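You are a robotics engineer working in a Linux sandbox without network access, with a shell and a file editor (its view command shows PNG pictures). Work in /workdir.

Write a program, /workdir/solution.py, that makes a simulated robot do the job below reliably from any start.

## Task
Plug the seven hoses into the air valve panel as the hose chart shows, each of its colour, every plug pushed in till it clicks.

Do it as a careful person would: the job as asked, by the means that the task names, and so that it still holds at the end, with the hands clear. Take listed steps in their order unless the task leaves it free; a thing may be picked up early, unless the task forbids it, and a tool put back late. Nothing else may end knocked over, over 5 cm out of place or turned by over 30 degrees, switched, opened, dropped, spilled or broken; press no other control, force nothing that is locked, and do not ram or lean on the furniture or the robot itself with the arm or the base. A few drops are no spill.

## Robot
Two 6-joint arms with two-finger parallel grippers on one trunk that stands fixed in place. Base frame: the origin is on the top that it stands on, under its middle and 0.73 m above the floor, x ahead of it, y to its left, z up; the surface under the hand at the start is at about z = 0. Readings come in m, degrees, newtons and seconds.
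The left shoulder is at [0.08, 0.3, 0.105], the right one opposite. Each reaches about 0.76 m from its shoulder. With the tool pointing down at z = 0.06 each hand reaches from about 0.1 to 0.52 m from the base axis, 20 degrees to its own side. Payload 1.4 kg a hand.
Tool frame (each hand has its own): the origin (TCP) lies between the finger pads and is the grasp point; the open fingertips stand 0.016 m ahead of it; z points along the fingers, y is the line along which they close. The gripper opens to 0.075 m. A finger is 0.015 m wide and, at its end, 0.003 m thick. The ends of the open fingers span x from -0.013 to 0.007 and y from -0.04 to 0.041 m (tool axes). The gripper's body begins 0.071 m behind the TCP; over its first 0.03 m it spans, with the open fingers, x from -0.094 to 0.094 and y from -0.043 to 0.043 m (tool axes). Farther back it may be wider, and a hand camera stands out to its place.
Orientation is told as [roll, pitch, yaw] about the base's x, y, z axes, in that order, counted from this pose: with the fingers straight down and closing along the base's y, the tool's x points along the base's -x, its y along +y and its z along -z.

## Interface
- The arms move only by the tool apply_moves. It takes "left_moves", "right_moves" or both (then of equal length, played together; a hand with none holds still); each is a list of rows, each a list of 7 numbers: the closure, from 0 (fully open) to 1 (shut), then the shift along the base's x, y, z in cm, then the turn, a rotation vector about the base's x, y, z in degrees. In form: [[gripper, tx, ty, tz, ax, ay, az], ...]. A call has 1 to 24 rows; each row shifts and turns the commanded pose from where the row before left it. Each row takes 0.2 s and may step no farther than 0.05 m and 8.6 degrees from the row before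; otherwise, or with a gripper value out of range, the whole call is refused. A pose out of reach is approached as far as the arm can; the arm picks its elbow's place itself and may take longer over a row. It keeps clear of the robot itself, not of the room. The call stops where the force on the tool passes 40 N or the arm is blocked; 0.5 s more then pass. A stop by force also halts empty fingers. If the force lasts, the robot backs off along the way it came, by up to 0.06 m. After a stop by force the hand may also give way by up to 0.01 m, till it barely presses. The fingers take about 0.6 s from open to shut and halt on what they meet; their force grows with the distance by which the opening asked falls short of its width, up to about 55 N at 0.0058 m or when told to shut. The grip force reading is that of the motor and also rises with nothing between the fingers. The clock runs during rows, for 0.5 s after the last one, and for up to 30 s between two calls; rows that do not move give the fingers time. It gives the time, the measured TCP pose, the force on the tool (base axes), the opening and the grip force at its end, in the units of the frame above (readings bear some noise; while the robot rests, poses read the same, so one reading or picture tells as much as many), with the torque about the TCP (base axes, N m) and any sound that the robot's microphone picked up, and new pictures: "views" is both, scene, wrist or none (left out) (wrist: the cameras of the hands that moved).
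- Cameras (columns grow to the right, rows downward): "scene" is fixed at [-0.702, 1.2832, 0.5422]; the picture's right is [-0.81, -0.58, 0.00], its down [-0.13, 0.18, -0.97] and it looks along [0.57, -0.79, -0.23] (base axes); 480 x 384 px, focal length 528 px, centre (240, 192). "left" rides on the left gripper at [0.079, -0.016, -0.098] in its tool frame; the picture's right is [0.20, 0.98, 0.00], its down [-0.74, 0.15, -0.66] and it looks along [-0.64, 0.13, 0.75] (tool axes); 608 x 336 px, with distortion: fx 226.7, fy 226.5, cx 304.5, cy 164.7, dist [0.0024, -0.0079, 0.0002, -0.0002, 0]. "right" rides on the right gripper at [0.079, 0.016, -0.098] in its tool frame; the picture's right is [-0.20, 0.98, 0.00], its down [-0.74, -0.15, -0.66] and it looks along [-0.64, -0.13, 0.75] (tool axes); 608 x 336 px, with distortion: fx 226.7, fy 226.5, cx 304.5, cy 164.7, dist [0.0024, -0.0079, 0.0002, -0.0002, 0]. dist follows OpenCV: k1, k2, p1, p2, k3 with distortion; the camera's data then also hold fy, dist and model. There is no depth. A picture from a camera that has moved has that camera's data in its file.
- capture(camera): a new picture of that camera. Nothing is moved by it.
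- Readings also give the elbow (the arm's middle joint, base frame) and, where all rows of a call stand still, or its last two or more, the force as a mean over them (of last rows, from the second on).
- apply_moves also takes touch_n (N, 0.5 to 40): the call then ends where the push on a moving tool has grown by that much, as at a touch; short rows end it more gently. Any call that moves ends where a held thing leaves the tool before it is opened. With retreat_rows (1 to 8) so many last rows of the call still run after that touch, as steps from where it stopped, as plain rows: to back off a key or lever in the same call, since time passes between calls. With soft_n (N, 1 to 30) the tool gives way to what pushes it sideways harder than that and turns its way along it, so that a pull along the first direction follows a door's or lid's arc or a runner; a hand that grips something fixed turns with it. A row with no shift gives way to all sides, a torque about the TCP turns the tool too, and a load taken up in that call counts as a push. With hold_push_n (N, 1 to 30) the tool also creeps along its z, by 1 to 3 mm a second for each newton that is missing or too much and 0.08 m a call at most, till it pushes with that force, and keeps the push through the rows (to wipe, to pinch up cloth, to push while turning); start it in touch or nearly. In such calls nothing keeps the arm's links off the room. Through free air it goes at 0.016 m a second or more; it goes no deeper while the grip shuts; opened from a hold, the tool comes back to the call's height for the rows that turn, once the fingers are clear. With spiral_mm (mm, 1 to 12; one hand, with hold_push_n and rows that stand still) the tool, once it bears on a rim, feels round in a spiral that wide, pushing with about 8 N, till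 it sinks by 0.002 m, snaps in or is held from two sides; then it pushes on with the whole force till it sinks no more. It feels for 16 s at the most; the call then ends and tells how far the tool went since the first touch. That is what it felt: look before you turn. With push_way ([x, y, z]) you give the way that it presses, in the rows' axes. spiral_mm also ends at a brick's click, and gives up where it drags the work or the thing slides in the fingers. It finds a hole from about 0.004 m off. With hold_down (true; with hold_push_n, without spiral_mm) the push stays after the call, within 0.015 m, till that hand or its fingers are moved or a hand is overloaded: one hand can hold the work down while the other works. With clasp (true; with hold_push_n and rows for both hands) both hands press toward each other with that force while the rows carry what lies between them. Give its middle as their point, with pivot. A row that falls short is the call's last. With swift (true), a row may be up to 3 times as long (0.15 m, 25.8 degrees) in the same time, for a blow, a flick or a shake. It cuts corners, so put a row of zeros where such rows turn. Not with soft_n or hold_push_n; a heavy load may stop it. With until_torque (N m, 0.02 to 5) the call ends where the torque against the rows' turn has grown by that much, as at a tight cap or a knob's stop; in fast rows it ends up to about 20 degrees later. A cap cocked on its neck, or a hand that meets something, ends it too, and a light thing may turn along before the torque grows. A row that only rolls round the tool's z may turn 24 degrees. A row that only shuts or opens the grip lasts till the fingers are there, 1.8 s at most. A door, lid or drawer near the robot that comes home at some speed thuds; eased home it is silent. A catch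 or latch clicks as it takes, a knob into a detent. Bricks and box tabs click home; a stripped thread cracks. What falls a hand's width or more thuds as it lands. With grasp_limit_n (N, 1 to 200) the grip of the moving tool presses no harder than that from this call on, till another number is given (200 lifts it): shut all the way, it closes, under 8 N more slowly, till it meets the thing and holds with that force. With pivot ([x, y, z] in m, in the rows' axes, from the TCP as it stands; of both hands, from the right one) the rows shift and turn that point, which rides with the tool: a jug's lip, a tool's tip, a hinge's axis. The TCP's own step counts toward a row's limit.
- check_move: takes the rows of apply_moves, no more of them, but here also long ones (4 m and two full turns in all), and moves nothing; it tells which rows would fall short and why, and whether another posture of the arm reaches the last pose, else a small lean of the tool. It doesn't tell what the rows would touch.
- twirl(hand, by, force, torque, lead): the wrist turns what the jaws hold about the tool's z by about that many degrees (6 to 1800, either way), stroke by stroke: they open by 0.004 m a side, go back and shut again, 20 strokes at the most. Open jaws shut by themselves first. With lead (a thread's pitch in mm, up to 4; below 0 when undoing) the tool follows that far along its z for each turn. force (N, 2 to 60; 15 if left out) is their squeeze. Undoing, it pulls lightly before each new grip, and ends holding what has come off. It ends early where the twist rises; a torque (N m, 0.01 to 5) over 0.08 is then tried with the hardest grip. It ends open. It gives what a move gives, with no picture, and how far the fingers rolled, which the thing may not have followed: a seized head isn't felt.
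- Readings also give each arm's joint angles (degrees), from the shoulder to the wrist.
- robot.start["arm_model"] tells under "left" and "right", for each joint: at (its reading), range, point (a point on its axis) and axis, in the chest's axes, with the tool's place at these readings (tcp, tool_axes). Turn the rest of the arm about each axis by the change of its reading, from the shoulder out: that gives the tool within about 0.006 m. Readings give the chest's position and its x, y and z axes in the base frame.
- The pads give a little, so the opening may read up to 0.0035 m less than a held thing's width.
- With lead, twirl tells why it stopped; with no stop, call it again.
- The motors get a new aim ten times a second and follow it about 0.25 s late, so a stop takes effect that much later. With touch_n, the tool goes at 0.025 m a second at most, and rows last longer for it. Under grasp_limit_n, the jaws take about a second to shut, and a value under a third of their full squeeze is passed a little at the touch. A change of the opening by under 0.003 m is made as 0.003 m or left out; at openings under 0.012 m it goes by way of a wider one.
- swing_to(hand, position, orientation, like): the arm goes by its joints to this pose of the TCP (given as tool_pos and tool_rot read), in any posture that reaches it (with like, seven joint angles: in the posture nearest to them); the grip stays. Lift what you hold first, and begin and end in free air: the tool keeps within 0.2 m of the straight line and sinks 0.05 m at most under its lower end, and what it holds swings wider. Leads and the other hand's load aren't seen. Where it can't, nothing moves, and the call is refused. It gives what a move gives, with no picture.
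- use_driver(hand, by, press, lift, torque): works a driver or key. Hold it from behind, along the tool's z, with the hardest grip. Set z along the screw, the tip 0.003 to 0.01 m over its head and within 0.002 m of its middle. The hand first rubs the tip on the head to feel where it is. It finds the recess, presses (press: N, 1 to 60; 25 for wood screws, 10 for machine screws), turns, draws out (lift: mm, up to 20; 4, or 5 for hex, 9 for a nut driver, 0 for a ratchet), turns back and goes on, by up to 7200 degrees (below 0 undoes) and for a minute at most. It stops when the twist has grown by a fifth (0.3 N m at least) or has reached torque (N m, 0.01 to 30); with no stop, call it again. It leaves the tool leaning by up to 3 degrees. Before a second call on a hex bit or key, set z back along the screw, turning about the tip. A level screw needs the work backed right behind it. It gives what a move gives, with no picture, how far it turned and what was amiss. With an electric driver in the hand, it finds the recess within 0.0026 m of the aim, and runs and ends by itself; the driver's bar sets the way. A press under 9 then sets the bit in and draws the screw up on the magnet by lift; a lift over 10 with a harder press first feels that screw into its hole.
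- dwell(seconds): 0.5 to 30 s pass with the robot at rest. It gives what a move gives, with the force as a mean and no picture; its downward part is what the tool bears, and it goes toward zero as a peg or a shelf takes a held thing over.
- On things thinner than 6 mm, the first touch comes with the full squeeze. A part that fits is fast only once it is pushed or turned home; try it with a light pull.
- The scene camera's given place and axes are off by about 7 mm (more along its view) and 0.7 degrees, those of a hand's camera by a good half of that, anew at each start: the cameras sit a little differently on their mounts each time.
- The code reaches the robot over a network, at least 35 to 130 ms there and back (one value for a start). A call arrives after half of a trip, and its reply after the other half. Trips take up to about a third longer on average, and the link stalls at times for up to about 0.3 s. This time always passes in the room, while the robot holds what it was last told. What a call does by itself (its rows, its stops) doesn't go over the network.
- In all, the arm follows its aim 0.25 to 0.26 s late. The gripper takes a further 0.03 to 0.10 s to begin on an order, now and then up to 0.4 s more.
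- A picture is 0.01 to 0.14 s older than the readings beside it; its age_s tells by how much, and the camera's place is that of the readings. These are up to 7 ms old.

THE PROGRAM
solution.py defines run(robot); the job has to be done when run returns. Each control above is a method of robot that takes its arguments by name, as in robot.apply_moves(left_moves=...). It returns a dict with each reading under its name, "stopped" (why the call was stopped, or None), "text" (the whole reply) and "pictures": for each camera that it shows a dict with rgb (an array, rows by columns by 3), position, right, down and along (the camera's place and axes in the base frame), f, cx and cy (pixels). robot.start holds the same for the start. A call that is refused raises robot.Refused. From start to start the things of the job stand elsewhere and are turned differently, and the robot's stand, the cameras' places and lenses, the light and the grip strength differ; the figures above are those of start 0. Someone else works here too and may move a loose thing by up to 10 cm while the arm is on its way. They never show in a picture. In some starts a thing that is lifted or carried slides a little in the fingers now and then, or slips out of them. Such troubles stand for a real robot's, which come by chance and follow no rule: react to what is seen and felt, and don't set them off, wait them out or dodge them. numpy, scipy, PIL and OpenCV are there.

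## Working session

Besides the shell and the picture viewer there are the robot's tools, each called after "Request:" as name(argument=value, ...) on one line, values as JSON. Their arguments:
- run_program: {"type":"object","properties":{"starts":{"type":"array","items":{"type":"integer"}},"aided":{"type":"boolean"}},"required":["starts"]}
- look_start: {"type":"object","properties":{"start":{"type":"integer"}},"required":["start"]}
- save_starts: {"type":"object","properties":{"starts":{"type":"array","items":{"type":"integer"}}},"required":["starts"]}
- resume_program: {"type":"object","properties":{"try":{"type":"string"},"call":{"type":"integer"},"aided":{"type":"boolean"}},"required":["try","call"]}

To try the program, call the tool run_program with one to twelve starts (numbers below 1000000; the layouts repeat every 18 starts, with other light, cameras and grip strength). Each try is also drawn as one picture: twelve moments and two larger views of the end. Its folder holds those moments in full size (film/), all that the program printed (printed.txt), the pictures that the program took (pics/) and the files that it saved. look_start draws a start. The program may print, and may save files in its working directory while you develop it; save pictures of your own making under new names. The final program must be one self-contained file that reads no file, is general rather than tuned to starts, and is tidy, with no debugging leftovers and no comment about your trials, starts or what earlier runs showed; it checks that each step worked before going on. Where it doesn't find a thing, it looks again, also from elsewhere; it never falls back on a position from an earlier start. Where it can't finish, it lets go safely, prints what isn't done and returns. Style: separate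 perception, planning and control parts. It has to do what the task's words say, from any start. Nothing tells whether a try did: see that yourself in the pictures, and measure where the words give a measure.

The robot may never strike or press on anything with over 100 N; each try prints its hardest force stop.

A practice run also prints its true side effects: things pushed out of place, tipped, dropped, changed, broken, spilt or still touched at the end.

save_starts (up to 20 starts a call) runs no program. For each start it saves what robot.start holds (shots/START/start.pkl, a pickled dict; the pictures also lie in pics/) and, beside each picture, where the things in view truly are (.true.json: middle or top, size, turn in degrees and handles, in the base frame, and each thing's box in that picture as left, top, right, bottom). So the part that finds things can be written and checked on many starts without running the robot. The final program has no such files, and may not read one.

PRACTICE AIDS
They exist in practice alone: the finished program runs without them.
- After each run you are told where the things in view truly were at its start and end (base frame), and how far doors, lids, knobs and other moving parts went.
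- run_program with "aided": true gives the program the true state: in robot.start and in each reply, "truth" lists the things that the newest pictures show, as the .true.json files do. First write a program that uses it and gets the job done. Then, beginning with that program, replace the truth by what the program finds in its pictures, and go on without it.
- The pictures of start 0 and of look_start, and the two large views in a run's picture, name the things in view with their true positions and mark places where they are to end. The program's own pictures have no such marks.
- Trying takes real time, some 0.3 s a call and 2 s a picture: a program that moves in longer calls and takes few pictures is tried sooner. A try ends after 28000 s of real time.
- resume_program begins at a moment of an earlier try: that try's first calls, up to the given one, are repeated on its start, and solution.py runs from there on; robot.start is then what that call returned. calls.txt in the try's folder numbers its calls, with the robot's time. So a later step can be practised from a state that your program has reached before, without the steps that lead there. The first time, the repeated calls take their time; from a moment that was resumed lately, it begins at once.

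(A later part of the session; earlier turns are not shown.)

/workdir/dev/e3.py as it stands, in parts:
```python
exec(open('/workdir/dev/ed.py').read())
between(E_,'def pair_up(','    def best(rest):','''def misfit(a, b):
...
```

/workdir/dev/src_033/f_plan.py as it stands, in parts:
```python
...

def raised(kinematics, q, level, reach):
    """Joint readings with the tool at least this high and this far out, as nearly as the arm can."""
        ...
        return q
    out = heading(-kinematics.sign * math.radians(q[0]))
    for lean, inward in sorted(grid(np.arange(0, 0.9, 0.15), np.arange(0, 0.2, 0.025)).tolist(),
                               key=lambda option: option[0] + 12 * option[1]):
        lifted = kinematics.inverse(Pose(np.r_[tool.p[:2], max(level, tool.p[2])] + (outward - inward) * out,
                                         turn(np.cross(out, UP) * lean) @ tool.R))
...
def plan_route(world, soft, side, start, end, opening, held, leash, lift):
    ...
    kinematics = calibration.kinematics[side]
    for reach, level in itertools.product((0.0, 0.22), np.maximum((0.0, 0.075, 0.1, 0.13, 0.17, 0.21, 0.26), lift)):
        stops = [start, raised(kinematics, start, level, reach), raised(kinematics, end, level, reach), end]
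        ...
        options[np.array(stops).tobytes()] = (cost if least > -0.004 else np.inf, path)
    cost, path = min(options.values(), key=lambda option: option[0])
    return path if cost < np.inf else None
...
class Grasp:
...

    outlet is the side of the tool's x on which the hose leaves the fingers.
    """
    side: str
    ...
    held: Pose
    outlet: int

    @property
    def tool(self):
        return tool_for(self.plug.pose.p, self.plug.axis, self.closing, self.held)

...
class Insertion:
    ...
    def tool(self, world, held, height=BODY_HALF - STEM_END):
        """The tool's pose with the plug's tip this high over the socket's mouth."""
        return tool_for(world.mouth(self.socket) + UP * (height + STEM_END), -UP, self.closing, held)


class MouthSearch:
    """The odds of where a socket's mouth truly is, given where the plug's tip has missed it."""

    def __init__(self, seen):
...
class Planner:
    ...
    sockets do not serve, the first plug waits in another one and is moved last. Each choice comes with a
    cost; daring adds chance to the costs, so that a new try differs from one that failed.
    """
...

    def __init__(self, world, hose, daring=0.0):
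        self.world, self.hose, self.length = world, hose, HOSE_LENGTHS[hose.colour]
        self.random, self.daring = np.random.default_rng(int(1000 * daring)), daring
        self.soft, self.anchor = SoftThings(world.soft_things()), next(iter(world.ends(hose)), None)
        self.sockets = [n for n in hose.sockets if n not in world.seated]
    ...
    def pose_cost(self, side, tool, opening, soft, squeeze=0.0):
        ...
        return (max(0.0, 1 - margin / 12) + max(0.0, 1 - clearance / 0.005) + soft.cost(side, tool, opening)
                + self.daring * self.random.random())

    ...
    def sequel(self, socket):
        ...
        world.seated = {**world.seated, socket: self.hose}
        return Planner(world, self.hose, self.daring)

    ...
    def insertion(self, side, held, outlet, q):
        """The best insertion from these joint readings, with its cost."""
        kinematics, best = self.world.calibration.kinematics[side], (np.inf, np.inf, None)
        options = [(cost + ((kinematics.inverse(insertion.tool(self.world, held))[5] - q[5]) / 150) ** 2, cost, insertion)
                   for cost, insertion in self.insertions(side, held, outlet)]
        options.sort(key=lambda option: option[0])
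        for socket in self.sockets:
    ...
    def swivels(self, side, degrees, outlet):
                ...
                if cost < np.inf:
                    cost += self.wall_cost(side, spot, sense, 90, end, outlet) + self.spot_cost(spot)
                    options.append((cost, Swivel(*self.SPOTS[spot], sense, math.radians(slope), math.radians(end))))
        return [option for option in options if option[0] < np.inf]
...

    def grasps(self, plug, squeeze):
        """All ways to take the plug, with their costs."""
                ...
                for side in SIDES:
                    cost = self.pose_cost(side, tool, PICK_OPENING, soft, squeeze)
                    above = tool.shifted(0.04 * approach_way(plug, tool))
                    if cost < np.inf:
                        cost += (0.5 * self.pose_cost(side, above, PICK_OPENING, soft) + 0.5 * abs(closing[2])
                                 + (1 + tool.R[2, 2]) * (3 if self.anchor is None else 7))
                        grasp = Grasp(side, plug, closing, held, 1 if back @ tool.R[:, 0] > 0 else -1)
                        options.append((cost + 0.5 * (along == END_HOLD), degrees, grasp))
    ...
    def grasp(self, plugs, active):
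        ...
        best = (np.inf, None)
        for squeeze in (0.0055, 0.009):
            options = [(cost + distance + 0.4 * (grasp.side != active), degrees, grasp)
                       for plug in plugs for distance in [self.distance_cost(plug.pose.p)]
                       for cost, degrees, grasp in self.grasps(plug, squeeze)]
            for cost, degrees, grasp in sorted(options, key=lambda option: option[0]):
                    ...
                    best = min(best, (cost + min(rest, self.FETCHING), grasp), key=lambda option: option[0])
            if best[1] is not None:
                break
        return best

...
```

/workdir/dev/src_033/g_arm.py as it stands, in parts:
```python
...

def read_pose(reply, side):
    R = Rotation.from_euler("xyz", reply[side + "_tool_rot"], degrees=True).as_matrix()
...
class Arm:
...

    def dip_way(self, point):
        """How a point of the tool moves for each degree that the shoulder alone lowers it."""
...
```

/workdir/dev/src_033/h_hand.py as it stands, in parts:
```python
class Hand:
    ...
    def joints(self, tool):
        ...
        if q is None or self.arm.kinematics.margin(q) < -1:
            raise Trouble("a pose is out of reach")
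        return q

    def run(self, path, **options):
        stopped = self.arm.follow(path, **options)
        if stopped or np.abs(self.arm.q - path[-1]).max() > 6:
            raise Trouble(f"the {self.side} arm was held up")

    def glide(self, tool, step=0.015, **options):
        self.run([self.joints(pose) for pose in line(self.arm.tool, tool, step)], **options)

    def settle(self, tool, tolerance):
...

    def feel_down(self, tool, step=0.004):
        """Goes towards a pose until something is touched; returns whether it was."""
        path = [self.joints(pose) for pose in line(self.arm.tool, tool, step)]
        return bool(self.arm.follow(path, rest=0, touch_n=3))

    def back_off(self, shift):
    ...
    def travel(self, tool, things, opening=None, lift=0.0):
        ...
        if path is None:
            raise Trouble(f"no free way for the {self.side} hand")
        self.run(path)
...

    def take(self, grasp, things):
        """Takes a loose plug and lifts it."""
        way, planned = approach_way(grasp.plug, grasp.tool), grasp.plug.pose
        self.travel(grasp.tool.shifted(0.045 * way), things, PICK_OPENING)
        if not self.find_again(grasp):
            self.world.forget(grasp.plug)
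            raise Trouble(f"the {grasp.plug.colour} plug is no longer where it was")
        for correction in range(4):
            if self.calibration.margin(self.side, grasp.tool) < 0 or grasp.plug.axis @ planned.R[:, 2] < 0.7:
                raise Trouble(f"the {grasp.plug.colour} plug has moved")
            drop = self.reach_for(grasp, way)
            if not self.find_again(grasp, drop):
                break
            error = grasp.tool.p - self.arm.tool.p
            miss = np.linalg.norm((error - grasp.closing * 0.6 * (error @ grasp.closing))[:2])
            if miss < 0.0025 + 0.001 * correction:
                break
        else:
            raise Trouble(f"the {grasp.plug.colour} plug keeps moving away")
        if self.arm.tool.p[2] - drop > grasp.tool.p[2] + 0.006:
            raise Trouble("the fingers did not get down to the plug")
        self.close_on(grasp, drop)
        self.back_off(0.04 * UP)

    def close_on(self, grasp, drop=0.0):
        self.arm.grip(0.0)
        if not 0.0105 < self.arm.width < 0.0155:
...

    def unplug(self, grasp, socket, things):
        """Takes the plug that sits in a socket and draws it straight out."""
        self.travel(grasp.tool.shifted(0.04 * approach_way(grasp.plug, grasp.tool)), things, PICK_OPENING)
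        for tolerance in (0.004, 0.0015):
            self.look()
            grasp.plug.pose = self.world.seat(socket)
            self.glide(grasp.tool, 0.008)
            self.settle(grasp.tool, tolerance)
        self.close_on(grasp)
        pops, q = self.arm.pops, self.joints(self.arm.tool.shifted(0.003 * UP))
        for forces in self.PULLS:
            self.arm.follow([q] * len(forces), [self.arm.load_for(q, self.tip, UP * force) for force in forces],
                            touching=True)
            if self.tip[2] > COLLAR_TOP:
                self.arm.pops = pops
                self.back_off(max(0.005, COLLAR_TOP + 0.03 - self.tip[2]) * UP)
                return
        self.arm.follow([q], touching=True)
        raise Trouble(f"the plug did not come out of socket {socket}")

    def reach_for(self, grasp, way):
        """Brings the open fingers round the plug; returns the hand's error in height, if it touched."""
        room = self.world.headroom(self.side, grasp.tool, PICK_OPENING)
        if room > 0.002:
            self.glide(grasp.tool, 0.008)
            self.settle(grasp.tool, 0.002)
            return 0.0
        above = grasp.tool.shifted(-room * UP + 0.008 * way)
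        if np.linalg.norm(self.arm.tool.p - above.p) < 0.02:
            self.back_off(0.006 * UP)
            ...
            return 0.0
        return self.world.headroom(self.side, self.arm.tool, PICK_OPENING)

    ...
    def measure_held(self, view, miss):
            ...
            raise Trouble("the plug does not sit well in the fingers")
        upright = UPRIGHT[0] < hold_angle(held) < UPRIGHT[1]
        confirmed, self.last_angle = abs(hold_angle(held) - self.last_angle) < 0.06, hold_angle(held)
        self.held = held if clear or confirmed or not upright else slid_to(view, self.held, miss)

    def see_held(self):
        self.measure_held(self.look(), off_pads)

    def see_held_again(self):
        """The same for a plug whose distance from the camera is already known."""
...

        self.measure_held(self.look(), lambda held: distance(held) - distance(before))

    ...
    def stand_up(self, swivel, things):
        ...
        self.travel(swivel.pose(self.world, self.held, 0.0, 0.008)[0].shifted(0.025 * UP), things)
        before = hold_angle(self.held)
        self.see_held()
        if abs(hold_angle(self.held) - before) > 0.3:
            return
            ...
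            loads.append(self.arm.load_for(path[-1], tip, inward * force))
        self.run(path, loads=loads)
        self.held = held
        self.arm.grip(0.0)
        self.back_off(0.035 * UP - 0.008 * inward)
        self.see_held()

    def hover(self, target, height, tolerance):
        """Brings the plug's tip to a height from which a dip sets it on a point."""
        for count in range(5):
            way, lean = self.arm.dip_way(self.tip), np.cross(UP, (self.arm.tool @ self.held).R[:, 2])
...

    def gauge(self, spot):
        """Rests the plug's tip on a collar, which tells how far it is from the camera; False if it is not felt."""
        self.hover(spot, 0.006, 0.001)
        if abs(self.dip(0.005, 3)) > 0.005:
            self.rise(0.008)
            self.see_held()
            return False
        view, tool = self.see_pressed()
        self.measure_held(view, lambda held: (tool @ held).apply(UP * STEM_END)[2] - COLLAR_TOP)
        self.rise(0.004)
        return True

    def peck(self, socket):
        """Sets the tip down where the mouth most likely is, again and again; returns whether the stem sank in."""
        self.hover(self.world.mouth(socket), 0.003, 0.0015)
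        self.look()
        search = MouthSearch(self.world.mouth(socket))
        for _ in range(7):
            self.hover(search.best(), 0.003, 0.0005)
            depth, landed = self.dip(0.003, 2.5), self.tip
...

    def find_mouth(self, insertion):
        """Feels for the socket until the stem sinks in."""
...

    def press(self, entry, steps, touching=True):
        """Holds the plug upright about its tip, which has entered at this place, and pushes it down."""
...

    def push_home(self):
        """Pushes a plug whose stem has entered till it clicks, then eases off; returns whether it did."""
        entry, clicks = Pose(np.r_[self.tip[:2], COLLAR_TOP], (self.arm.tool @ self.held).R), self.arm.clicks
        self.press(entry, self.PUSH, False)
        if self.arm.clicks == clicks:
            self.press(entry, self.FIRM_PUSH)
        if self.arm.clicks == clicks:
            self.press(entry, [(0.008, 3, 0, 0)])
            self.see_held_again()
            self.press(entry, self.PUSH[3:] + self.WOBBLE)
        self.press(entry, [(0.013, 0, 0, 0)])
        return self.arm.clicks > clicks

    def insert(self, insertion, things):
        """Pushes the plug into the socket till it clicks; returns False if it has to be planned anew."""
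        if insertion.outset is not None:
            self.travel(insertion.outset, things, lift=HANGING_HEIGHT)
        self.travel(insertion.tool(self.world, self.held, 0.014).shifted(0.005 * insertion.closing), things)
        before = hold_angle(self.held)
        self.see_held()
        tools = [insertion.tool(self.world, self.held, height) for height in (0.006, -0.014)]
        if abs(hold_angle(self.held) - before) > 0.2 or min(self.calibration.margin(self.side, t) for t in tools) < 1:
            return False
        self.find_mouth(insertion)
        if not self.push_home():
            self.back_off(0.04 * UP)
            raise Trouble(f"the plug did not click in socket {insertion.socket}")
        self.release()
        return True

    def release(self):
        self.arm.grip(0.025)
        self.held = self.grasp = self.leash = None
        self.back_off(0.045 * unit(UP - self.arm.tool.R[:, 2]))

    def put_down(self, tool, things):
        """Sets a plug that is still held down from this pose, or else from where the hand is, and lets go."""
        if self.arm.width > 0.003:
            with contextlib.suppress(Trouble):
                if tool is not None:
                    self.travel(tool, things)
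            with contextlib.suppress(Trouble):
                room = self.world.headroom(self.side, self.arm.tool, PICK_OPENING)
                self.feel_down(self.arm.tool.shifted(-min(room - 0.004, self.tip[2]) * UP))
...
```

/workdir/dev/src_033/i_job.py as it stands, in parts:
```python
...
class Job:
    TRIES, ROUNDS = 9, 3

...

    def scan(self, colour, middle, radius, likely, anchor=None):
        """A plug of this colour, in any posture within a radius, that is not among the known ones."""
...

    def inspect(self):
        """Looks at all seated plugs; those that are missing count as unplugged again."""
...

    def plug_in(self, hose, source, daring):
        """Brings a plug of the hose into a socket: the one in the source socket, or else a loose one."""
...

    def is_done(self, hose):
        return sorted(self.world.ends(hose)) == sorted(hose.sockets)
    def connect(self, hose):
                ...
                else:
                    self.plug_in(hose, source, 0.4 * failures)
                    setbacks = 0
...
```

```bash
cd /workdir; cat > /tmp/e2.py <<'EOF'
exec(open('/workdir/dev/ed.py').read())
sub(Dd,'''    print(np.sqrt(spreads)*1000)
    across = np.r_[axes[:, 0], 0.0]
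    return across * math.copysign(1.0, across @ offsets.mean(0))
''','''    across = np.r_[axes[:, 0], 0.0]
    return across * math.copysign(1.0, across @ offsets.mean(0)) if spreads[0] < HOSE_RADIUS ** 2 else None
''','''    plug is the pose of the plug that is held over the socket.
''','''    plug is the pose of the plug that is held over the socket. A hose that looks too wide is higher up.
''')
sub(A,"FULL_OPENING, PICK_OPENING, FINGERTIP = 0.075, 0.03, 0.0155","FULL_OPENING, PICK_OPENING, NARROW_OPENING, FINGERTIP = 0.075, 0.03, 0.021, 0.0155")
sub(E_,'''        self.loose = world.loose(colour) if world.unbegun(colour) else []

''','''
''','''        for plug in self.loose:
''','''        for plug in self.world.loose(self.colour) if self.world.unbegun(self.colour) else []:
''')
# ---- planning
between(F,'def raised(','    out = heading(-kinematics.sign','''def raised(kinematics, q, level, berth):
    """Joint readings with the tool at least this high and this far from the robot's posts, as nearly as the arm can."""
    tool = kinematics.forward(q)
    away = (tool.p - POSTS[:, :3]) * (1, 1, 0)
    shift = np.maximum(0.0, berth - np.linalg.norm(away, axis=1)) @ unit(away)
    if tool.p[2] > level - 0.01 and not shift.any():
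        return q
''')
sub(F,"+ (outward - inward) * out,","+ shift - inward * out,")
between(F,'    for reach, level in itertools.product((0.0, 0.22)','    cost, path = min(options.values()','''    allowed = min(0.0, *(world.clearance(side, calibration.tool(side, q), opening) for q in (start, end))) - 0.004
    for berth, level in itertools.product((0.0, 0.24), np.maximum((0.0, 0.075, 0.1, 0.13, 0.17, 0.21, 0.26), lift)):
        stops = [start, raised(kinematics, start, level, berth), raised(kinematics, end, level, berth), end]
        if np.array(stops).tobytes() in options:
            continue
        path = [q for a, b in zip(stops, stops[1:]) for q in joint_line(a, b)] or [end]
        checked = [q for a, b in zip(stops, stops[1:]) for q in joint_line(a, b, 4.0)][:-1]
        cost, least = 0.03 * len(checked), 1.0
        for q in checked:
            tool = calibration.tool(side, q)
            gap = world.clearance(side, tool, opening)
            if held is not None:
                gap = min(gap, world.gaps((tool @ held).apply([UP * STEM_END]))[0] - 0.004)
            if leash is not None:
                cost += 0.2 * tautness(world.held_slack(leash[0], tool, held, leash[1]))
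            cost += 3 * max(0.0, 1 - gap / 0.02) ** 2 + 0.3 * soft.cost(side, tool, opening, 0.02)
            least = min(least, gap)
        options[np.array(stops).tobytes()] = (cost if least > allowed else np.inf, path)
''')
sub(F,'''    outlet is the side of the tool's x on which the hose leaves the fingers.
''','''    outlet is the side of the tool's x on which the hose leaves the fingers; opening is theirs before they close.
''','''    outlet: int

    @property
''','''    outlet: int
    opening: float

    @property
''','''cost; daring adds chance to the costs, so that a new try differs from one that failed.''','''cost; failures add chance to the costs, so that a new try differs from one that failed.''',
'''    def __init__(self, world, hose, daring=0.0):
        self.world, self.hose, self.length = world, hose, HOSE_LENGTHS[hose.colour]
        self.random, self.daring = np.random.default_rng(int(1000 * daring)), daring
''','''    def __init__(self, world, hose, failures=0):
        self.world, self.hose, self.length = world, hose, HOSE_LENGTHS[hose.colour]
        self.random, self.failures = np.random.default_rng(failures), failures
''','''        if self.anchor is None:
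            self.sockets = [n for n in self.sockets if n in OUTER_SOCKETS]
            if min(map(self.socket_cost, self.sockets), default=np.inf) > 2 * self.WAITING + 2:
                self.sockets = [n for n in OUTER_SOCKETS if n not in world.seated and min(
                    np.linalg.norm(SOCKETS[n] - SOCKETS[m]) for m in hose.sockets) < self.length - 0.1]
''','''        if self.anchor is None:
            outer = [n for n in OUTER_SOCKETS if n not in world.seated
                     and min(np.linalg.norm(SOCKETS[n] - SOCKETS[m]) for m in hose.sockets) < self.length - 0.1]
            own = [n for n in outer if n in hose.sockets]
            serve = min(map(self.socket_cost, own), default=np.inf) <= 2 * self.WAITING + 2
            self.sockets = own if serve else outer or self.sockets
''','self.daring * self.random.random()','0.3 * min(self.failures, 4) * self.random.random()',
'Planner(world, self.hose, self.daring)','Planner(world, self.hose, self.failures)',
'''        kinematics, best = self.world.calibration.kinematics[side], (np.inf, np.inf, None)
''','''        kinematics, best = self.world.calibration.kinematics[side], (np.inf, np.inf, None)
        if not is_upright(held, 0.12):
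            return best[1:]
''','''                    cost += self.wall_cost(side, spot, sense, 90, end, outlet) + self.spot_cost(spot)
''','''                    cost += (self.wall_cost(side, spot, sense, 90, end, outlet) + self.spot_cost(spot)
                             + 0.02 * max(0, abs(degrees - end) + slope - 115))
''','def grasps(self, plug, squeeze):','def grasps(self, plug, squeeze, opening):',
'cost = self.pose_cost(side, tool, PICK_OPENING, soft, squeeze)','cost = self.pose_cost(side, tool, opening, soft, squeeze)',
'self.pose_cost(side, above, PICK_OPENING, soft)','self.pose_cost(side, above, opening, soft)',
'1 if back @ tool.R[:, 0] > 0 else -1)','1 if back @ tool.R[:, 0] > 0 else -1, opening)',
'for squeeze in (0.0055, 0.009):','for squeeze, opening in ((0.0055, PICK_OPENING), (0.009, PICK_OPENING), (0.009, NARROW_OPENING)):',
'self.grasps(plug, squeeze)]','self.grasps(plug, squeeze, opening)]',
'''            if best[1] is not None:
                break
''','''            if best[0] < self.FETCHING:
                break
''','''        return tool_for(world.mouth(self.socket) + UP * (height + STEM_END), -UP, self.closing, held)
''','''        return tool_for(world.mouth(self.socket) + UP * (height + STEM_END), -UP, self.closing, held)

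    def lookout(self, world, held):
        """The pose from which the plug and the socket are looked at before the plug is set down."""
        return self.tool(world, held, 0.014).shifted(0.005 * self.closing)
''')
sub(Dd,'''def is_upright(held):
    return UPRIGHT[0] < hold_angle(held) < UPRIGHT[1]
''','''def is_upright(held, leeway=0.0):
    return UPRIGHT[0] - leeway < hold_angle(held) < UPRIGHT[1] + leeway
''','if not UPRIGHT[0] - 0.2 < hold_angle(expected) < UPRIGHT[1] + 0.1:','if not is_upright(expected, 0.15):')
# ---- control
sub(G,'''def read_pose(''','''class NoWay(Trouble):
    """A move was not begun, as it is out of reach or not free."""


def read_pose(''','''    def dip_way(self, point):''','''    def arrives(self):
        """Whether the tool is near where it was last sent, if need be after a short wait."""
        for wait in (3, 0):
            twist = self.kinematics.forward(self.q).twist_to(self.kinematics.forward(self.goal))
            if np.linalg.norm(twist[:3]) < 0.025 and np.linalg.norm(twist[3:]) < 0.14:
                return True
            if wait:
                self.send(self.still(wait))
        return False

    def dip_way(self, point):''')
sub(H,'raise Trouble("a pose is out of reach")','raise NoWay("a pose is out of reach")','raise Trouble(f"no free way','raise NoWay(f"no free way',
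'''    def run(self, path, **options):
        stopped = self.arm.follow(path, **options)
        if stopped or np.abs(self.arm.q - path[-1]).max() > 6:
''','''    def run(self, path, loads=None):
        if self.arm.follow(path, loads) or not self.arm.arrives():
''','''    def glide(self, tool, step=0.015, **options):
        self.run([self.joints(pose) for pose in line(self.arm.tool, tool, step)], **options)
''','''    def straight_to(self, tool, step):
        return [self.joints(pose) for pose in line(self.arm.tool, tool, step)]

    def glide(self, tool, step=0.015):
        self.run(self.straight_to(tool, step))
''','''    def feel_down(self, tool, step=0.004):
        """Goes towards a pose until something is touched; returns whether it was."""
        path = [self.joints(pose) for pose in line(self.arm.tool, tool, step)]
        return bool(self.arm.follow(path, rest=0, touch_n=3))
''','''    def feel_down(self, tool):
        """Goes towards a pose until something is touched; returns whether it was."""
        return bool(self.arm.follow(self.straight_to(tool, 0.004), rest=0, touch_n=3))
''','self.run(path, loads=loads)','self.run(path, loads)')
between(H,'    def take(self','    def close_on(','''    def take(self, grasp, things):
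        """Takes a loose plug and lifts it."""
        way, planned = approach_way(grasp.plug, grasp.tool), grasp.plug.pose
        self.travel(grasp.tool.shifted(0.045 * way), things, grasp.opening)
        if not self.find_again(grasp):
            raise Trouble(f"the {grasp.plug.colour} plug is no longer where it was")
        play = grasp.opening / 2 - BODY_FLAT - 0.002
        for correction in range(4):
            if self.calibration.margin(self.side, grasp.tool) < 0 or grasp.plug.axis @ planned.R[:, 2] < 0.7:
                raise Trouble(f"the {grasp.plug.colour} plug has moved")
            drop = self.reach_for(grasp, way)
            if not self.find_again(grasp, drop):
                break
            error = grasp.tool.p - self.arm.tool.p
            miss = np.linalg.norm((error - grasp.closing * (1 - 0.0025 / play) * (error @ grasp.closing))[:2])
            if miss < 0.0025 + 0.001 * correction:
                break
        else:
            raise Trouble(f"the {grasp.plug.colour} plug keeps moving away")
        squeeze = -self.world.headroom(self.side, grasp.tool, grasp.opening)
        if self.arm.tool.p[2] - drop > grasp.tool.p[2] + max(0.006, squeeze + 0.002):
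            raise Trouble("the fingers did not get down to the plug")
        self.close_on(grasp, drop)
        self.back_off(0.04 * UP)

''')
between(H,'    def unplug(self','    def reach_for(','''    def unplug(self, grasp, socket, things):
        """Takes the plug that sits in a socket and draws it out."""
        self.travel(grasp.tool.shifted(0.04 * approach_way(grasp.plug, grasp.tool)), things, grasp.opening)
        for tolerance in (0.004, 0.0015):
            self.look()
            grasp.plug.pose = self.world.seat(socket)
            self.glide(grasp.tool, 0.008)
            self.settle(grasp.tool, tolerance)
        self.close_on(grasp)
        if not self.draw_out():
            raise Trouble(f"the plug did not come out of socket {socket}")
        self.lift_tip(0.03)

    def draw_out(self):
        """Pulls the held plug straight up with growing force; returns whether it came out of its socket."""
        pops, q = self.arm.pops, self.joints(self.arm.tool.shifted(0.003 * UP))
        for forces in self.PULLS:
            self.arm.follow([q] * len(forces), [self.arm.load_for(q, self.tip, UP * force) for force in forces],
                            touching=True)
            if self.tip[2] > COLLAR_TOP:
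                self.arm.pops = pops
                return True
        self.arm.follow([q], touching=True)
        return False

    def lift_tip(self, height):
        self.back_off(max(0.003, COLLAR_TOP + height - self.tip[2]) * UP)

''')
sub(H,'room = self.world.headroom(self.side, grasp.tool, PICK_OPENING)','room = self.world.headroom(self.side, grasp.tool, grasp.opening)',
'return self.world.headroom(self.side, self.arm.tool, PICK_OPENING)','return self.world.headroom(self.side, self.arm.tool, grasp.opening)',
'''        upright = UPRIGHT[0] < hold_angle(held) < UPRIGHT[1]
''','','confirmed or not upright else','confirmed or not is_upright(held) else',
'''    def see_held(self):
        self.measure_held(self.look(), off_pads)
''','''    def see_held(self, view):
        self.measure_held(view, off_pads)
''','def see_held_again(self):','def see_held_again(self, view):','self.measure_held(self.look(), lambda held: distance','self.measure_held(view, lambda held: distance',
'''        before = hold_angle(self.held)
        self.see_held()
        if abs(hold_angle(self.held) - before) > 0.3:''','''        before = hold_angle(self.held)
        self.see_held(self.look())
        if abs(hold_angle(self.held) - before) > 0.3:''',
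'''        self.back_off(0.035 * UP - 0.008 * inward)
        self.see_held()
''','''        self.back_off(0.035 * UP - 0.008 * inward)
        view = self.look()
        if points_back(view.at(self.calibration.mount(self.side)), self.grasp.plug.colour, held):
            raise Trouble("the plug did not turn between the fingers")
        self.see_held(view)
''')
between(H,'    def gauge(self','    def peck(','''    def gauge(self, spot):
        """Rests the plug's tip on a collar, which tells how far it is from the camera; False if that is in doubt."""
        self.hover(spot, 0.006, 0.001)
        before, depth, tip = 0.0, self.dip(0.005, 3), self.held.apply(UP * STEM_END)
        while max(0.003, before + 0.002) < depth < 0.012:
            before, depth = depth, self.dip(0.004, 0, True)
        if depth < -0.009:
            return False
        view, tool = self.see_pressed()
        self.measure_held(view, lambda held: (tool @ held).apply(UP * STEM_END)[2] - COLLAR_TOP)
        return np.linalg.norm(self.held.apply(UP * STEM_END) - tip) < 0.006

    def brush(self, mouth, way):
        """Sets the tip on the collar beside a hose that lies there, and sweeps that off in this direction."""
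        self.gauge(mouth - 0.0035 * way + 0.0055 * np.cross(UP, way))
        self.arm.follow(self.straight_to(self.arm.tool.shifted(0.021 * way - 0.002 * UP), 0.005), touching=True)
        self.lift_tip(0.01)

''')
sub(H,'''        self.hover(self.world.mouth(socket), 0.003, 0.0015)
''','''        self.rise(0.004)
        self.hover(self.world.mouth(socket), 0.003, 0.0015)
''')
between(H,'    def find_mouth(','    def press(','''    def find_mouth(self, socket, spot, view):
        """Feels for the socket, from a spot on its collar, and returns whether the stem has sunk in."""
        mouth = self.world.mouth(socket)
        way = hose_on_collar(view, mouth, self.arm.tool @ self.held)
        if way is not None:
            self.brush(mouth, way)
        return self.gauge(mouth + (spot if way is None else -0.005 * way)) and self.peck(socket)

''')
between(H,'    def push_home(','    def release(','''    def push_home(self):
        """Pushes a plug whose stem has entered till it clicks, then eases off; returns whether it is home.

        One that clicks late and stands too high has a hose under it, and is drawn out again.
        """
        entry, clicks = Pose(np.r_[self.tip[:2], COLLAR_TOP], (self.arm.tool @ self.held).R), self.arm.clicks
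        self.press(entry, self.PUSH, False)
        at_once = self.arm.clicks > clicks
        if not at_once and self.tip[2] < COLLAR_TOP - 0.0125:
            self.press(entry, self.FIRM_PUSH)
            if self.arm.clicks == clicks:
                self.press(entry, [(0.008, 3, 0, 0)])
                self.see_held_again(self.look())
                self.press(entry, self.PUSH[3:] + self.WOBBLE)
        self.press(entry, [(0.013, 0, 0, 0)])
        return self.arm.clicks > clicks and (at_once or self.tip[2] < COLLAR_TOP - 0.0117 or not self.draw_out())

    def insert(self, insertion, things):
        """Pushes the plug into the socket till it clicks; returns False if it has to be planned anew."""
        if insertion.outset is not None:
            with contextlib.suppress(NoWay):
                self.travel(insertion.outset, things, lift=HANGING_HEIGHT)
        self.travel(insertion.lookout(self.world, self.held), things)
        planned, view = hold_angle(self.held), self.look()
        self.see_held(view)
        for spot in self.COLLAR_SPOTS @ [insertion.closing, np.cross(insertion.closing, UP)]:
            margin = min(self.calibration.margin(self.side, insertion.tool(self.world, self.held, height))
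                         for height in (0.006, -0.014))
            if abs(hold_angle(self.held) - planned) > 0.2 or margin < 1:
                return False
            if self.find_mouth(insertion.socket, spot, view) and self.push_home():
                self.release()
                return True
            self.lift_tip(0.016)
            self.glide(insertion.lookout(self.world, self.held))
            view = self.look()
            self.see_held_again(view)
        raise Trouble(f"the plug did not go into socket {insertion.socket}")

''')
sub(H,'''        if self.arm.width > 0.003:
            with contextlib.suppress(Trouble):
                if tool is not None:
''','''        if self.arm.width > 0.003:
            with contextlib.suppress(Trouble):
                if self.world.gaps(self.tip[None])[0] < 0.003:
                    self.lift_tip(0.02)
                if tool is not None:
''')
# ---- job
sub(I,'TRIES, ROUNDS = 9, 3','TRIES, ROUNDS = 12, 3')
between(I,'    def scan(self','    def inspect(','''    def scan(self, search, most):
        """Gives the search up to so many views, until it is sure of its plug."""
        world = self.world
        things = world.soft_things() + ([] if search.anchor is None else world.hanging_hose(search.anchor))
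        while not search.sure and len(search.views) < most:
            places = search.places[world.gaps(search.places) > 0.002]
            view = self.look_from_best(lambda poses, q, soft: poses.to_inspect(places, search.views, q, soft), things, 0.0)
            if view is None:
                break
            search.add(self.take_in(view))
        return search

    def free_plug(self, colour, anchor):
        """The other plug of the hose that sits in this socket."""
        world = self.world
        reach = HOSE_LENGTHS[colour] - 0.05
        plug = self.scan(PlugSearch(world, colour, world.mouth(anchor), reach, self.lost_at, anchor), 9).plug
        if plug is None:
            raise Stuck(f"the other plug of the hose in socket {anchor} was not found")
        return plug

    def loose_plugs(self, colour):
        """The plugs to begin a hose with: those of one that has been lost or put down, or else all of the colour."""
        world, place, known = self.world, self.lost_at, self.world.loose(colour)
        self.lost_at = None
        if place is not None and len(known) < 2 * world.unbegun(colour):
            search = self.scan(PlugSearch(world, colour, place, 0.18, place, None), 5)
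            for view in search.views:
                self.note_lying(view)
            if search.plug is not None:
                world.note(search.plug)
                return [plug for plug in (search.plug, world.partner(search.plug)) if plug is not None]
            self.survey(lambda: len(world.loose(colour)) > len(known), middle=place)
        if not world.loose(colour):
            self.survey(lambda: world.loose(colour))
        if not world.loose(colour):
            self.lost_at = self.calibration.panel.p
            raise Trouble(f"no loose {colour} plug was found")
        return world.loose(colour)

''')
between(I,'    def plug_in(','    def is_done(','''    def pick(self, hose, source, failures):
        """Takes a plug of the hose, the one in the source socket or else a free one; returns the hand."""
        world = self.world
        anchor = next((n for n in world.ends(hose) if n != source), None)
        if source is not None:
            plugs = [Plug(hose.colour, world.seat(source))]
        else:
            plugs = self.loose_plugs(hose.colour) if anchor is None else [self.free_plug(hose.colour, anchor)]
        world.seated.pop(source, None)
        try:
            _, grasp = Planner(world, hose, failures).grasp(plugs, self.active)
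            self.lost_at = (plugs[0] if grasp is None else grasp.plug).pose.p
            if grasp is None:
                raise Stuck(f"no {hose.colour} plug can be reached")
            things = world.soft_things() + ([] if anchor is None else world.hanging_hose(anchor, grasp.plug))
            hand, partner = self.use(grasp.side, things), world.partner(grasp.plug)
            try:
                hand.take(grasp, things) if source is None else hand.unplug(grasp, source, things)
            finally:
                world.forget(grasp.plug, partner)
        except Trouble:
            if source is not None:
                world.seated[source] = hose
            raise
        hand.leash = None if anchor is None else (anchor, grasp.outlet)
        return hand

    def plug_in(self, hose, source, failures):
        """Brings one plug of the hose into a socket; if that fails, it is put down."""
        world, hand = self.world, self.pick(hose, source, failures)
        planner = Planner(world, hose, failures)
        try:
            insertion = self.bring_home(hand, planner)
        except Trouble:
            hand.put_down(planner.lay_down(hand.side, hand.held, hand.grasp.outlet, hand.arm.tool), world.soft_things())
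            self.lost_at = hand.arm.tool.p
            raise
        world.seated[insertion.socket], self.lost_at = hose, None
        if insertion.landing is not None:
            self.lost_at = 0.6 * insertion.landing + 0.4 * world.mouth(insertion.socket)

    def bring_home(self, hand, planner):
        """Stands the held plug upright, if need be, and inserts it; returns the insertion."""
        things, swivels = self.world.soft_things(), 0
        for _ in range(6):
            cost, insertion = planner.insertion(hand.side, hand.held, hand.grasp.outlet, hand.arm.q)
            swivel_cost, swivel = planner.swivel(hand.side, hand.held, hand.grasp.outlet, hand.arm.q)
            if swivel_cost < cost and swivels < 3:
                swivels += 1
                hand.stand_up(swivel, things)
            elif insertion is None:
                break
            elif hand.insert(insertion, things):
                return insertion
        raise Trouble("the plug could not be brought upright")

''')
sub(I,'self.plug_in(hose, source, 0.4 * failures)','self.plug_in(hose, source, failures)')
sub('/workdir/dev/trace.py',"wrap(Job,'scan',None,lambda r,j,c,*a,**k:ps(r)+(ts(c,r.pose) if r else ''))",
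"wrap(Job,'scan',None,lambda r,j,*a:ps(r.plug)+(ts(r.colour,r.plug.pose) if r.plug else '')+' views %d sure %d'%(len(r.views),r.sure))\nwrap(Hand,'brush',lambda h,m,w:w)\nwrap(Hand,'gauge',None,lambda r,*a:r)\nwrap(Hand,'draw_out',None,lambda r,*a:r)",
"def _hr(h,path,**o):\n    try: _hrun(h,path,**o)","def _hr(h,path,*o):\n    try: _hrun(h,path,*o)",
"'%s %s | %s | tool %s'%(g.side,ps(g.plug),hs(g.held),tl(g.tool)),lambda r,h,*a:'%s w %.1f'%(hs(h.held),h.arm.width*1000))\nwrap(Hand,'unplug'","'%s %s | %s | tool %s o %.0f'%(g.side,ps(g.plug),hs(g.held),tl(g.tool),g.opening*1000),lambda r,h,*a:'%s w %.1f'%(hs(h.held),h.arm.width*1000))\nwrap(Hand,'unplug'")
EOF
python3 /tmp/e2.py && dev/mk.sh 99 && cat src/*.py > /tmp/all.py && python3 -m pyflakes /tmp/all.py; grep -n "PICK_OPENING\|daring" src/[f-i]*.py | cut -c1-150
```

```text
src/f_plan.py:253:                taking = self.pose_cost(side, tool, PICK_OPENING, self.soft, 0.005) if tool.R[2, 2] < 0 else np.inf
src/f_plan.py:319:            cost += (self.pose_cost(side, pose, PICK_OPENING, self.soft) + self.leash_cost(pose, held, outlet)
src/f_plan.py:446:        for squeeze, opening in ((0.0055, PICK_OPENING), (0.009, PICK_OPENING), (0.009, NARROW_OPENING)):
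src/h_hand.py:332:                room = self.world.headroom(self.side, self.arm.tool, PICK_OPENING)
python3.13: No module named pyflakes
```

```bash
cd /workdir; cat > dev/undef.py <<'EOF'
import ast,builtins,sys,glob,symtable,re
src=''.join(open(f).read() for f in sorted(glob.glob('/workdir/src/[a-z]_*.py')))
top=symtable.symtable(src,'s','exec'); G={s.get_name() for s in top.get_symbols() if s.is_assigned() or s.is_imported() or s.is_namespace()}
used=set()
def walk(t):
    for s in t.get_symbols():
        if s.is_referenced() and (s.is_global() or t is top):
            used.add(s.get_name())
            if s.get_name() not in G and not hasattr(builtins,s.get_name()): print('undefined',s.get_name(),t.get_name())
    for c in t.get_children(): walk(c)
walk(top); print('unused globals',sorted(G-used))
tree=ast.parse(src); attrs={n.attr for n in ast.walk(tree) if isinstance(n,ast.Attribute)}
print('unused methods',[f.name for c in tree.body if isinstance(c,ast.ClassDef) for f in c.body if isinstance(f,ast.FunctionDef) and f.name not in attrs and not f.name.startswith('__')])
print('long lines',sum(len(l)>120 for l in src.split('\n')),'lines',src.count('\n'))
EOF
python3 dev/undef.py; timeout 500 python3 dev/t10.py q 0 2 10 13 16 2>&1 | cut -c1-170
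```

```text
unused globals ['run']
unused methods []
long lines 11 lines 2602
== 0 [ 0.37 -0.08  0.  ] 9 [0.19 0.1  0.05] 14 7
== 2 [0.37 0.02 0.  ] 5 [0.24 0.09 0.05] 13 6
== 10 [ 0.36 -0.28  0.  ] 4 [0.19 0.04 0.05] 13 6
== 13 [0.36 0.22 0.  ] 4 [0.23 0.15 0.05] 12 6
    1 Hose(colour='red', sockets=(11, 13)) NONE []
== 16 [0.31 0.27 0.  ] 3 [0.22 0.11 0.05] 13 6
```

```bash
cd /workdir; cat > dev/t28.py <<'EOF'
exec(open('/workdir/dev/lib.py').read())
S=pickle.load(open('/workdir/dev/heldset.pkl','rb')); import collections as C
st=C.Counter()
for run,n,side,view,colour,expected,width,label,c in S:
    v=revive(view); up=is_upright(expected,0.15)
    if up:
        pb=points_back(v,colour,expected); st[label,'back',pb]+=1
        if pb!=(label not in ('up','ok','u')): st['ex',label,pb]+=0
    else:
        h,_=fit_held_plug(v,colour,expected,off_pads); st[label,'flat present',h is not None]+=1
        if h is None: print(run,n,label,width,np.degrees(hold_angle(expected)), best_hold(v.of(colour),colour,expected,[hold_angle(expected)])[2])
for k in sorted(st,key=str): print(k,st[k])
EOF
timeout 550 python3 dev/t28.py
```

```text
('ex', None, np.False_) 0
('ex', np.int64(103), np.False_) 0
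('ex', np.int64(105), np.False_) 0
('ex', np.int64(107), np.False_) 0
('ex', np.int64(109), np.False_) 0
('ex', np.int64(110), np.False_) 0
('ex', np.int64(164), np.False_) 0
('ex', np.int64(165), np.False_) 0
('ex', np.int64(178), np.False_) 0
('ex', np.int64(38), np.False_) 0
('ex', np.int64(42), np.False_) 0
('ex', np.int64(43), np.False_) 0
('ex', np.int64(44), np.False_) 0
('ex', np.int64(45), np.False_) 0
('ex', np.int64(50), np.False_) 0
('ex', np.int64(51), np.False_) 0
('ex', np.int64(53), np.False_) 0
('ex', np.int64(55), np.False_) 0
('ex', np.int64(58), np.False_) 0
('ex', np.int64(59), np.False_) 0
('ex', np.int64(61), np.False_) 0
('ex', np.int64(62), np.False_) 0
('ex', np.int64(63), np.False_) 0
('ex', np.int64(64), np.False_) 0
('ex', np.int64(65), np.False_) 0
('ex', np.int64(66), np.False_) 0
('ex', np.int64(67), np.False_) 0
('ex', np.int64(68), np.False_) 0
('ex', np.int64(69), np.False_) 0
('ex', np.int64(70), np.False_) 0
('ex', np.int64(71), np.False_) 0
('ex', np.int64(72), np.False_) 0
('ex', np.int64(73), np.False_) 0
('ex', np.int64(74), np.False_) 0
('ex', np.int64(75), np.False_) 0
('ex', np.int64(76), np.False_) 0
('ex', np.int64(77), np.False_) 0
('ex', np.int64(78), np.False_) 0
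('ex', np.int64(79), np.False_) 0
('ex', np.int64(80), np.False_) 0
('ex', np.int64(81), np.False_) 0
('ex', np.int64(82), np.False_) 0
('ex', np.int64(83), np.False_) 0
('ex', np.int64(84), np.False_) 0
('ex', np.int64(85), np.False_) 0
('ex', np.int64(87), np.False_) 0
('ex', np.int64(88), np.False_) 0
('ex', np.int64(89), np.False_) 0
('ex', np.int64(90), np.False_) 0
('ex', np.int64(91), np.False_) 0
('ex', np.int64(92), np.False_) 0
('ex', np.int64(93), np.False_) 0
('ex', np.int64(94), np.False_) 0
('ex', np.int64(95), np.False_) 0
('ex', np.int64(96), np.False_) 0
('ex', np.int64(97), np.False_) 0
('ex', np.int64(99), np.False_) 0
(None, 'back', np.False_) 112
(None, 'back', np.True_) 7
(None, 'flat present', True) 42
(np.int64(-1), 'flat present', True) 6
(np.int64(-2), 'flat present', True) 1
(np.int64(-21), 'flat present', True) 1
(np.int64(-3), 'flat present', True) 1
(np.int64(0), 'flat present', True) 4
(np.int64(1), 'flat present', True) 2
(np.int64(103), 'back', np.False_) 2
(np.int64(104), 'flat present', True) 1
(np.int64(105), 'back', np.False_) 1
(np.int64(107), 'back', np.False_) 1
(np.int64(109), 'back', np.False_) 2
(np.int64(11), 'flat present', True) 1
(np.int64(110), 'back', np.False_) 1
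(np.int64(127), 'flat present', True) 1
(np.int64(128), 'flat present', True) 1
(np.int64(145), 'flat present', True) 1
(np.int64(147), 'flat present', True) 1
(np.int64(149), 'flat present', True) 1
(np.int64(150), 'flat present', True) 1
(np.int64(151), 'flat present', True) 1
(np.int64(153), 'flat present', True) 1
(np.int64(156), 'flat present', True) 1
(np.int64(157), 'flat present', True) 1
(np.int64(158), 'back', np.True_) 2
(np.int64(158), 'flat present', True) 2
(np.int64(159), 'back', np.True_) 3
(np.int64(159), 'flat present', True) 2
(np.int64(160), 'flat present', True) 3
(np.int64(161), 'flat present', True) 2
(np.int64(162), 'flat present', True) 1
(np.int64(164), 'back', np.False_) 1
(np.int64(164), 'back', np.True_) 3
(np.int64(164), 'flat present', True) 2
(np.int64(165), 'back', np.False_) 2
(np.int64(168), 'flat present', True) 1
(np.int64(169), 'flat present', True) 2
(np.int64(170), 'flat present', True) 8
(np.int64(171), 'flat present', True) 7
(np.int64(172), 'flat present', True) 1
(np.int64(174), 'flat present', True) 1
(np.int64(178), 'back', np.False_) 1
(np.int64(178), 'back', np.True_) 1
(np.int64(179), 'back', np.True_) 4
(np.int64(180), 'flat present', True) 1
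(np.int64(27), 'flat present', True) 1
(np.int64(38), 'back', np.False_) 1
(np.int64(4), 'flat present', True) 1
(np.int64(42), 'back', np.False_) 1
(np.int64(43), 'back', np.False_) 2
(np.int64(44), 'back', np.False_) 3
(np.int64(45), 'back', np.False_) 3
(np.int64(50), 'back', np.False_) 1
(np.int64(51), 'back', np.False_) 1
(np.int64(53), 'back', np.False_) 1
(np.int64(55), 'back', np.False_) 2
(np.int64(58), 'back', np.False_) 3
(np.int64(59), 'back', np.False_) 4
(np.int64(61), 'back', np.False_) 1
(np.int64(62), 'back', np.False_) 3
(np.int64(63), 'back', np.False_) 2
(np.int64(64), 'back', np.False_) 8
(np.int64(65), 'back', np.False_) 8
(np.int64(66), 'back', np.False_) 3
(np.int64(67), 'back', np.False_) 5
(np.int64(68), 'back', np.False_) 7
(np.int64(69), 'back', np.False_) 1
(np.int64(70), 'back', np.False_) 3
(np.int64(71), 'back', np.False_) 2
(np.int64(72), 'back', np.False_) 3
(np.int64(73), 'back', np.False_) 2
(np.int64(74), 'back', np.False_) 3
(np.int64(75), 'back', np.False_) 2
(np.int64(76), 'back', np.False_) 2
(np.int64(77), 'back', np.False_) 6
(np.int64(78), 'back', np.False_) 16
(np.int64(79), 'back', np.False_) 19
(np.int64(80), 'back', np.False_) 17
(np.int64(81), 'back', np.False_) 8
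(np.int64(82), 'back', np.False_) 14
(np.int64(83), 'back', np.False_) 4
(np.int64(84), 'back', np.False_) 3
(np.int64(85), 'back', np.False_) 3
(np.int64(87), 'back', np.False_) 2
(np.int64(88), 'back', np.False_) 1
(np.int64(89), 'back', np.False_) 5
(np.int64(90), 'back', np.False_) 1
(np.int64(91), 'back', np.False_) 4
(np.int64(92), 'back', np.False_) 3
(np.int64(93), 'back', np.False_) 3
(np.int64(94), 'back', np.False_) 5
(np.int64(95), 'back', np.False_) 2
(np.int64(96), 'back', np.False_) 5
(np.int64(97), 'back', np.False_) 5
(np.int64(99), 'back', np.False_) 9
```

```bash
cd /workdir; dev/mk.sh 2; cat >> solution.py <<'EOF'
_hoc=hose_on_collar; NF=[0,0]
def hose_on_collar(v,m,p):
    NF[0]+=1
    return heading(1.0) if NF[0]==1 else _hoc(v,m,p)
_ph=Hand.push_home
def _ph2(h):
    r=_ph(h); NF[1]+=1
    return (not h.draw_out()) if r and NF[1]==1 else r
Hand.push_home=_ph2
EOF
```

```text
(no output)
```

Request:
run_program(starts=[19,23], aided=true)

```text
start 19: the program ran to its end; ended at 184 s after 111 calls; force stops 1, the hardest at 40 N; side effects: none; picture: runs/034_start19/film.png
truly, at the start (base frame, m): blue air hose middle [0.2, 0.331, 0.003]; blue hose plug middle [0.238, 0.259, 0.006], turned 172.0 degrees; blue air hose middle [0.278, -0.266, 0.003]; blue hose plug middle [0.213, -0.216, 0.006], turned -161.0 degrees; blue hose plug middle [0.249, -0.189, 0.006], turned -173.0 degrees; blue air hose middle [0.375, -0.291, 0.003]; blue hose plug middle [0.317, -0.233, 0.006], turned -177.0 degrees; blue hose plug middle [0.356, -0.21, 0.006], turned 147.0 degrees; yellow air hose middle [0.317, 0.383, 0.003]; yellow hose plug middle [0.322, 0.277, 0.006], turned 163.0 degrees; yellow hose plug middle [0.365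, 0.288, 0.006], turned 171.0 degrees; yellow air hose middle [0.421, -0.355, 0.003]; yellow hose plug middle [0.44, -0.25, 0.006], turned 141.0 degrees; yellow hose plug middle [0.482, -0.268, 0.006], turned 116.0 degrees; red air hose middle [0.44, 0.347, 0.003]; red hose plug middle [0.413, 0.26, 0.006], turned 152.0 degrees
truly, at the end (base frame, m): blue air hose middle [0.2, 0.331, 0.003]; blue hose plug middle [0.238, 0.259, 0.006], turned 172.0 degrees; blue air hose middle [0.278, -0.266, 0.003]; blue hose plug middle [0.213, -0.216, 0.006], turned -161.0 degrees; blue hose plug middle [0.249, -0.189, 0.006], turned -173.0 degrees; blue air hose middle [0.375, -0.291, 0.003]; blue hose plug middle [0.317, -0.233, 0.006], turned -177.0 degrees; blue hose plug middle [0.356, -0.21, 0.006], turned 147.0 degrees; yellow air hose middle [0.317, 0.383, 0.003]; yellow hose plug middle [0.322, 0.277, 0.006], turned 163.0 degrees; yellow hose plug middle [0.365, 0.288, 0.006], turned 171.0 degrees; yellow air hose middle [0.421, -0.355, 0.003]; yellow hose plug middle [0.44, -0.25, 0.006], turned 141.0 degrees; yellow hose plug middle [0.482, -0.268, 0.006], turned 116.0 degrees; red air hose middle [0.515, 0.16, 0.067]; red hose plug middle [0.46, 0.145, 0.049], turned -121.0 degrees
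Hose 12-14: the plug could not be brought upright; trying again.

start 23: the program ran to its end; ended at 211 s after 128 calls; force stops 0; side effects: ap red hose5 is still touched; picture: runs/034_start23/film.png
truly, at the start (base frame, m): blue air hose middle [0.213, 0.402, 0.003]; blue hose plug middle [0.156, 0.343, 0.006], turned 129.0 degrees; blue hose plug middle [0.195, 0.322, 0.006], turned 132.0 degrees; blue air hose middle [0.165, -0.081, 0.003]; blue hose plug middle [0.115, -0.017, 0.006], turned -174.0 degrees; blue hose plug middle [0.156, 0.001, 0.006], turned 174.0 degrees; blue air hose middle [0.319, -0.227, 0.003]; blue hose plug middle [0.316, -0.146, 0.006], turned 150.0 degrees; blue hose plug middle [0.359, -0.156, 0.006], turned 138.0 degrees; yellow air hose middle [0.328, 0.486, 0.016]; yellow hose plug middle [0.31, 0.384, 0.006], turned 173.0 degrees; yellow hose plug middle [0.335, 0.382, 0.007], turned -173.0 degrees; yellow air hose middle [0.479, -0.224, 0.003]; yellow hose plug middle [0.452, -0.121, 0.006], turned 154.0 degrees; yellow hose plug middle [0.497, -0.119, 0.006], turned 156.0 degrees; red air hose middle [0.398, 0.458, 0.003]
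truly, at the end (base frame, m): blue air hose middle [0.213, 0.402, 0.003]; blue hose plug middle [0.156, 0.343, 0.006], turned 129.0 degrees; blue hose plug middle [0.195, 0.322, 0.006], turned 132.0 degrees; blue air hose middle [0.165, -0.081, 0.003]; blue hose plug middle [0.115, -0.017, 0.006], turned -174.0 degrees; blue hose plug middle [0.156, 0.001, 0.006], turned 174.0 degrees; blue air hose middle [0.319, -0.227, 0.003]; blue hose plug middle [0.316, -0.146, 0.006], turned 150.0 degrees; blue hose plug middle [0.359, -0.156, 0.006], turned 138.0 degrees; yellow air hose middle [0.328, 0.486, 0.016]; yellow hose plug middle [0.31, 0.384, 0.006], turned 173.0 degrees; yellow hose plug middle [0.335, 0.382, 0.007], turned -173.0 degrees; yellow air hose middle [0.479, -0.224, 0.003]; yellow hose plug middle [0.452, -0.121, 0.006], turned 154.0 degrees; yellow hose plug middle [0.497, -0.119, 0.006], turned 156.0 degrees; red air hose middle [0.391, 0.18, 0.081]
```

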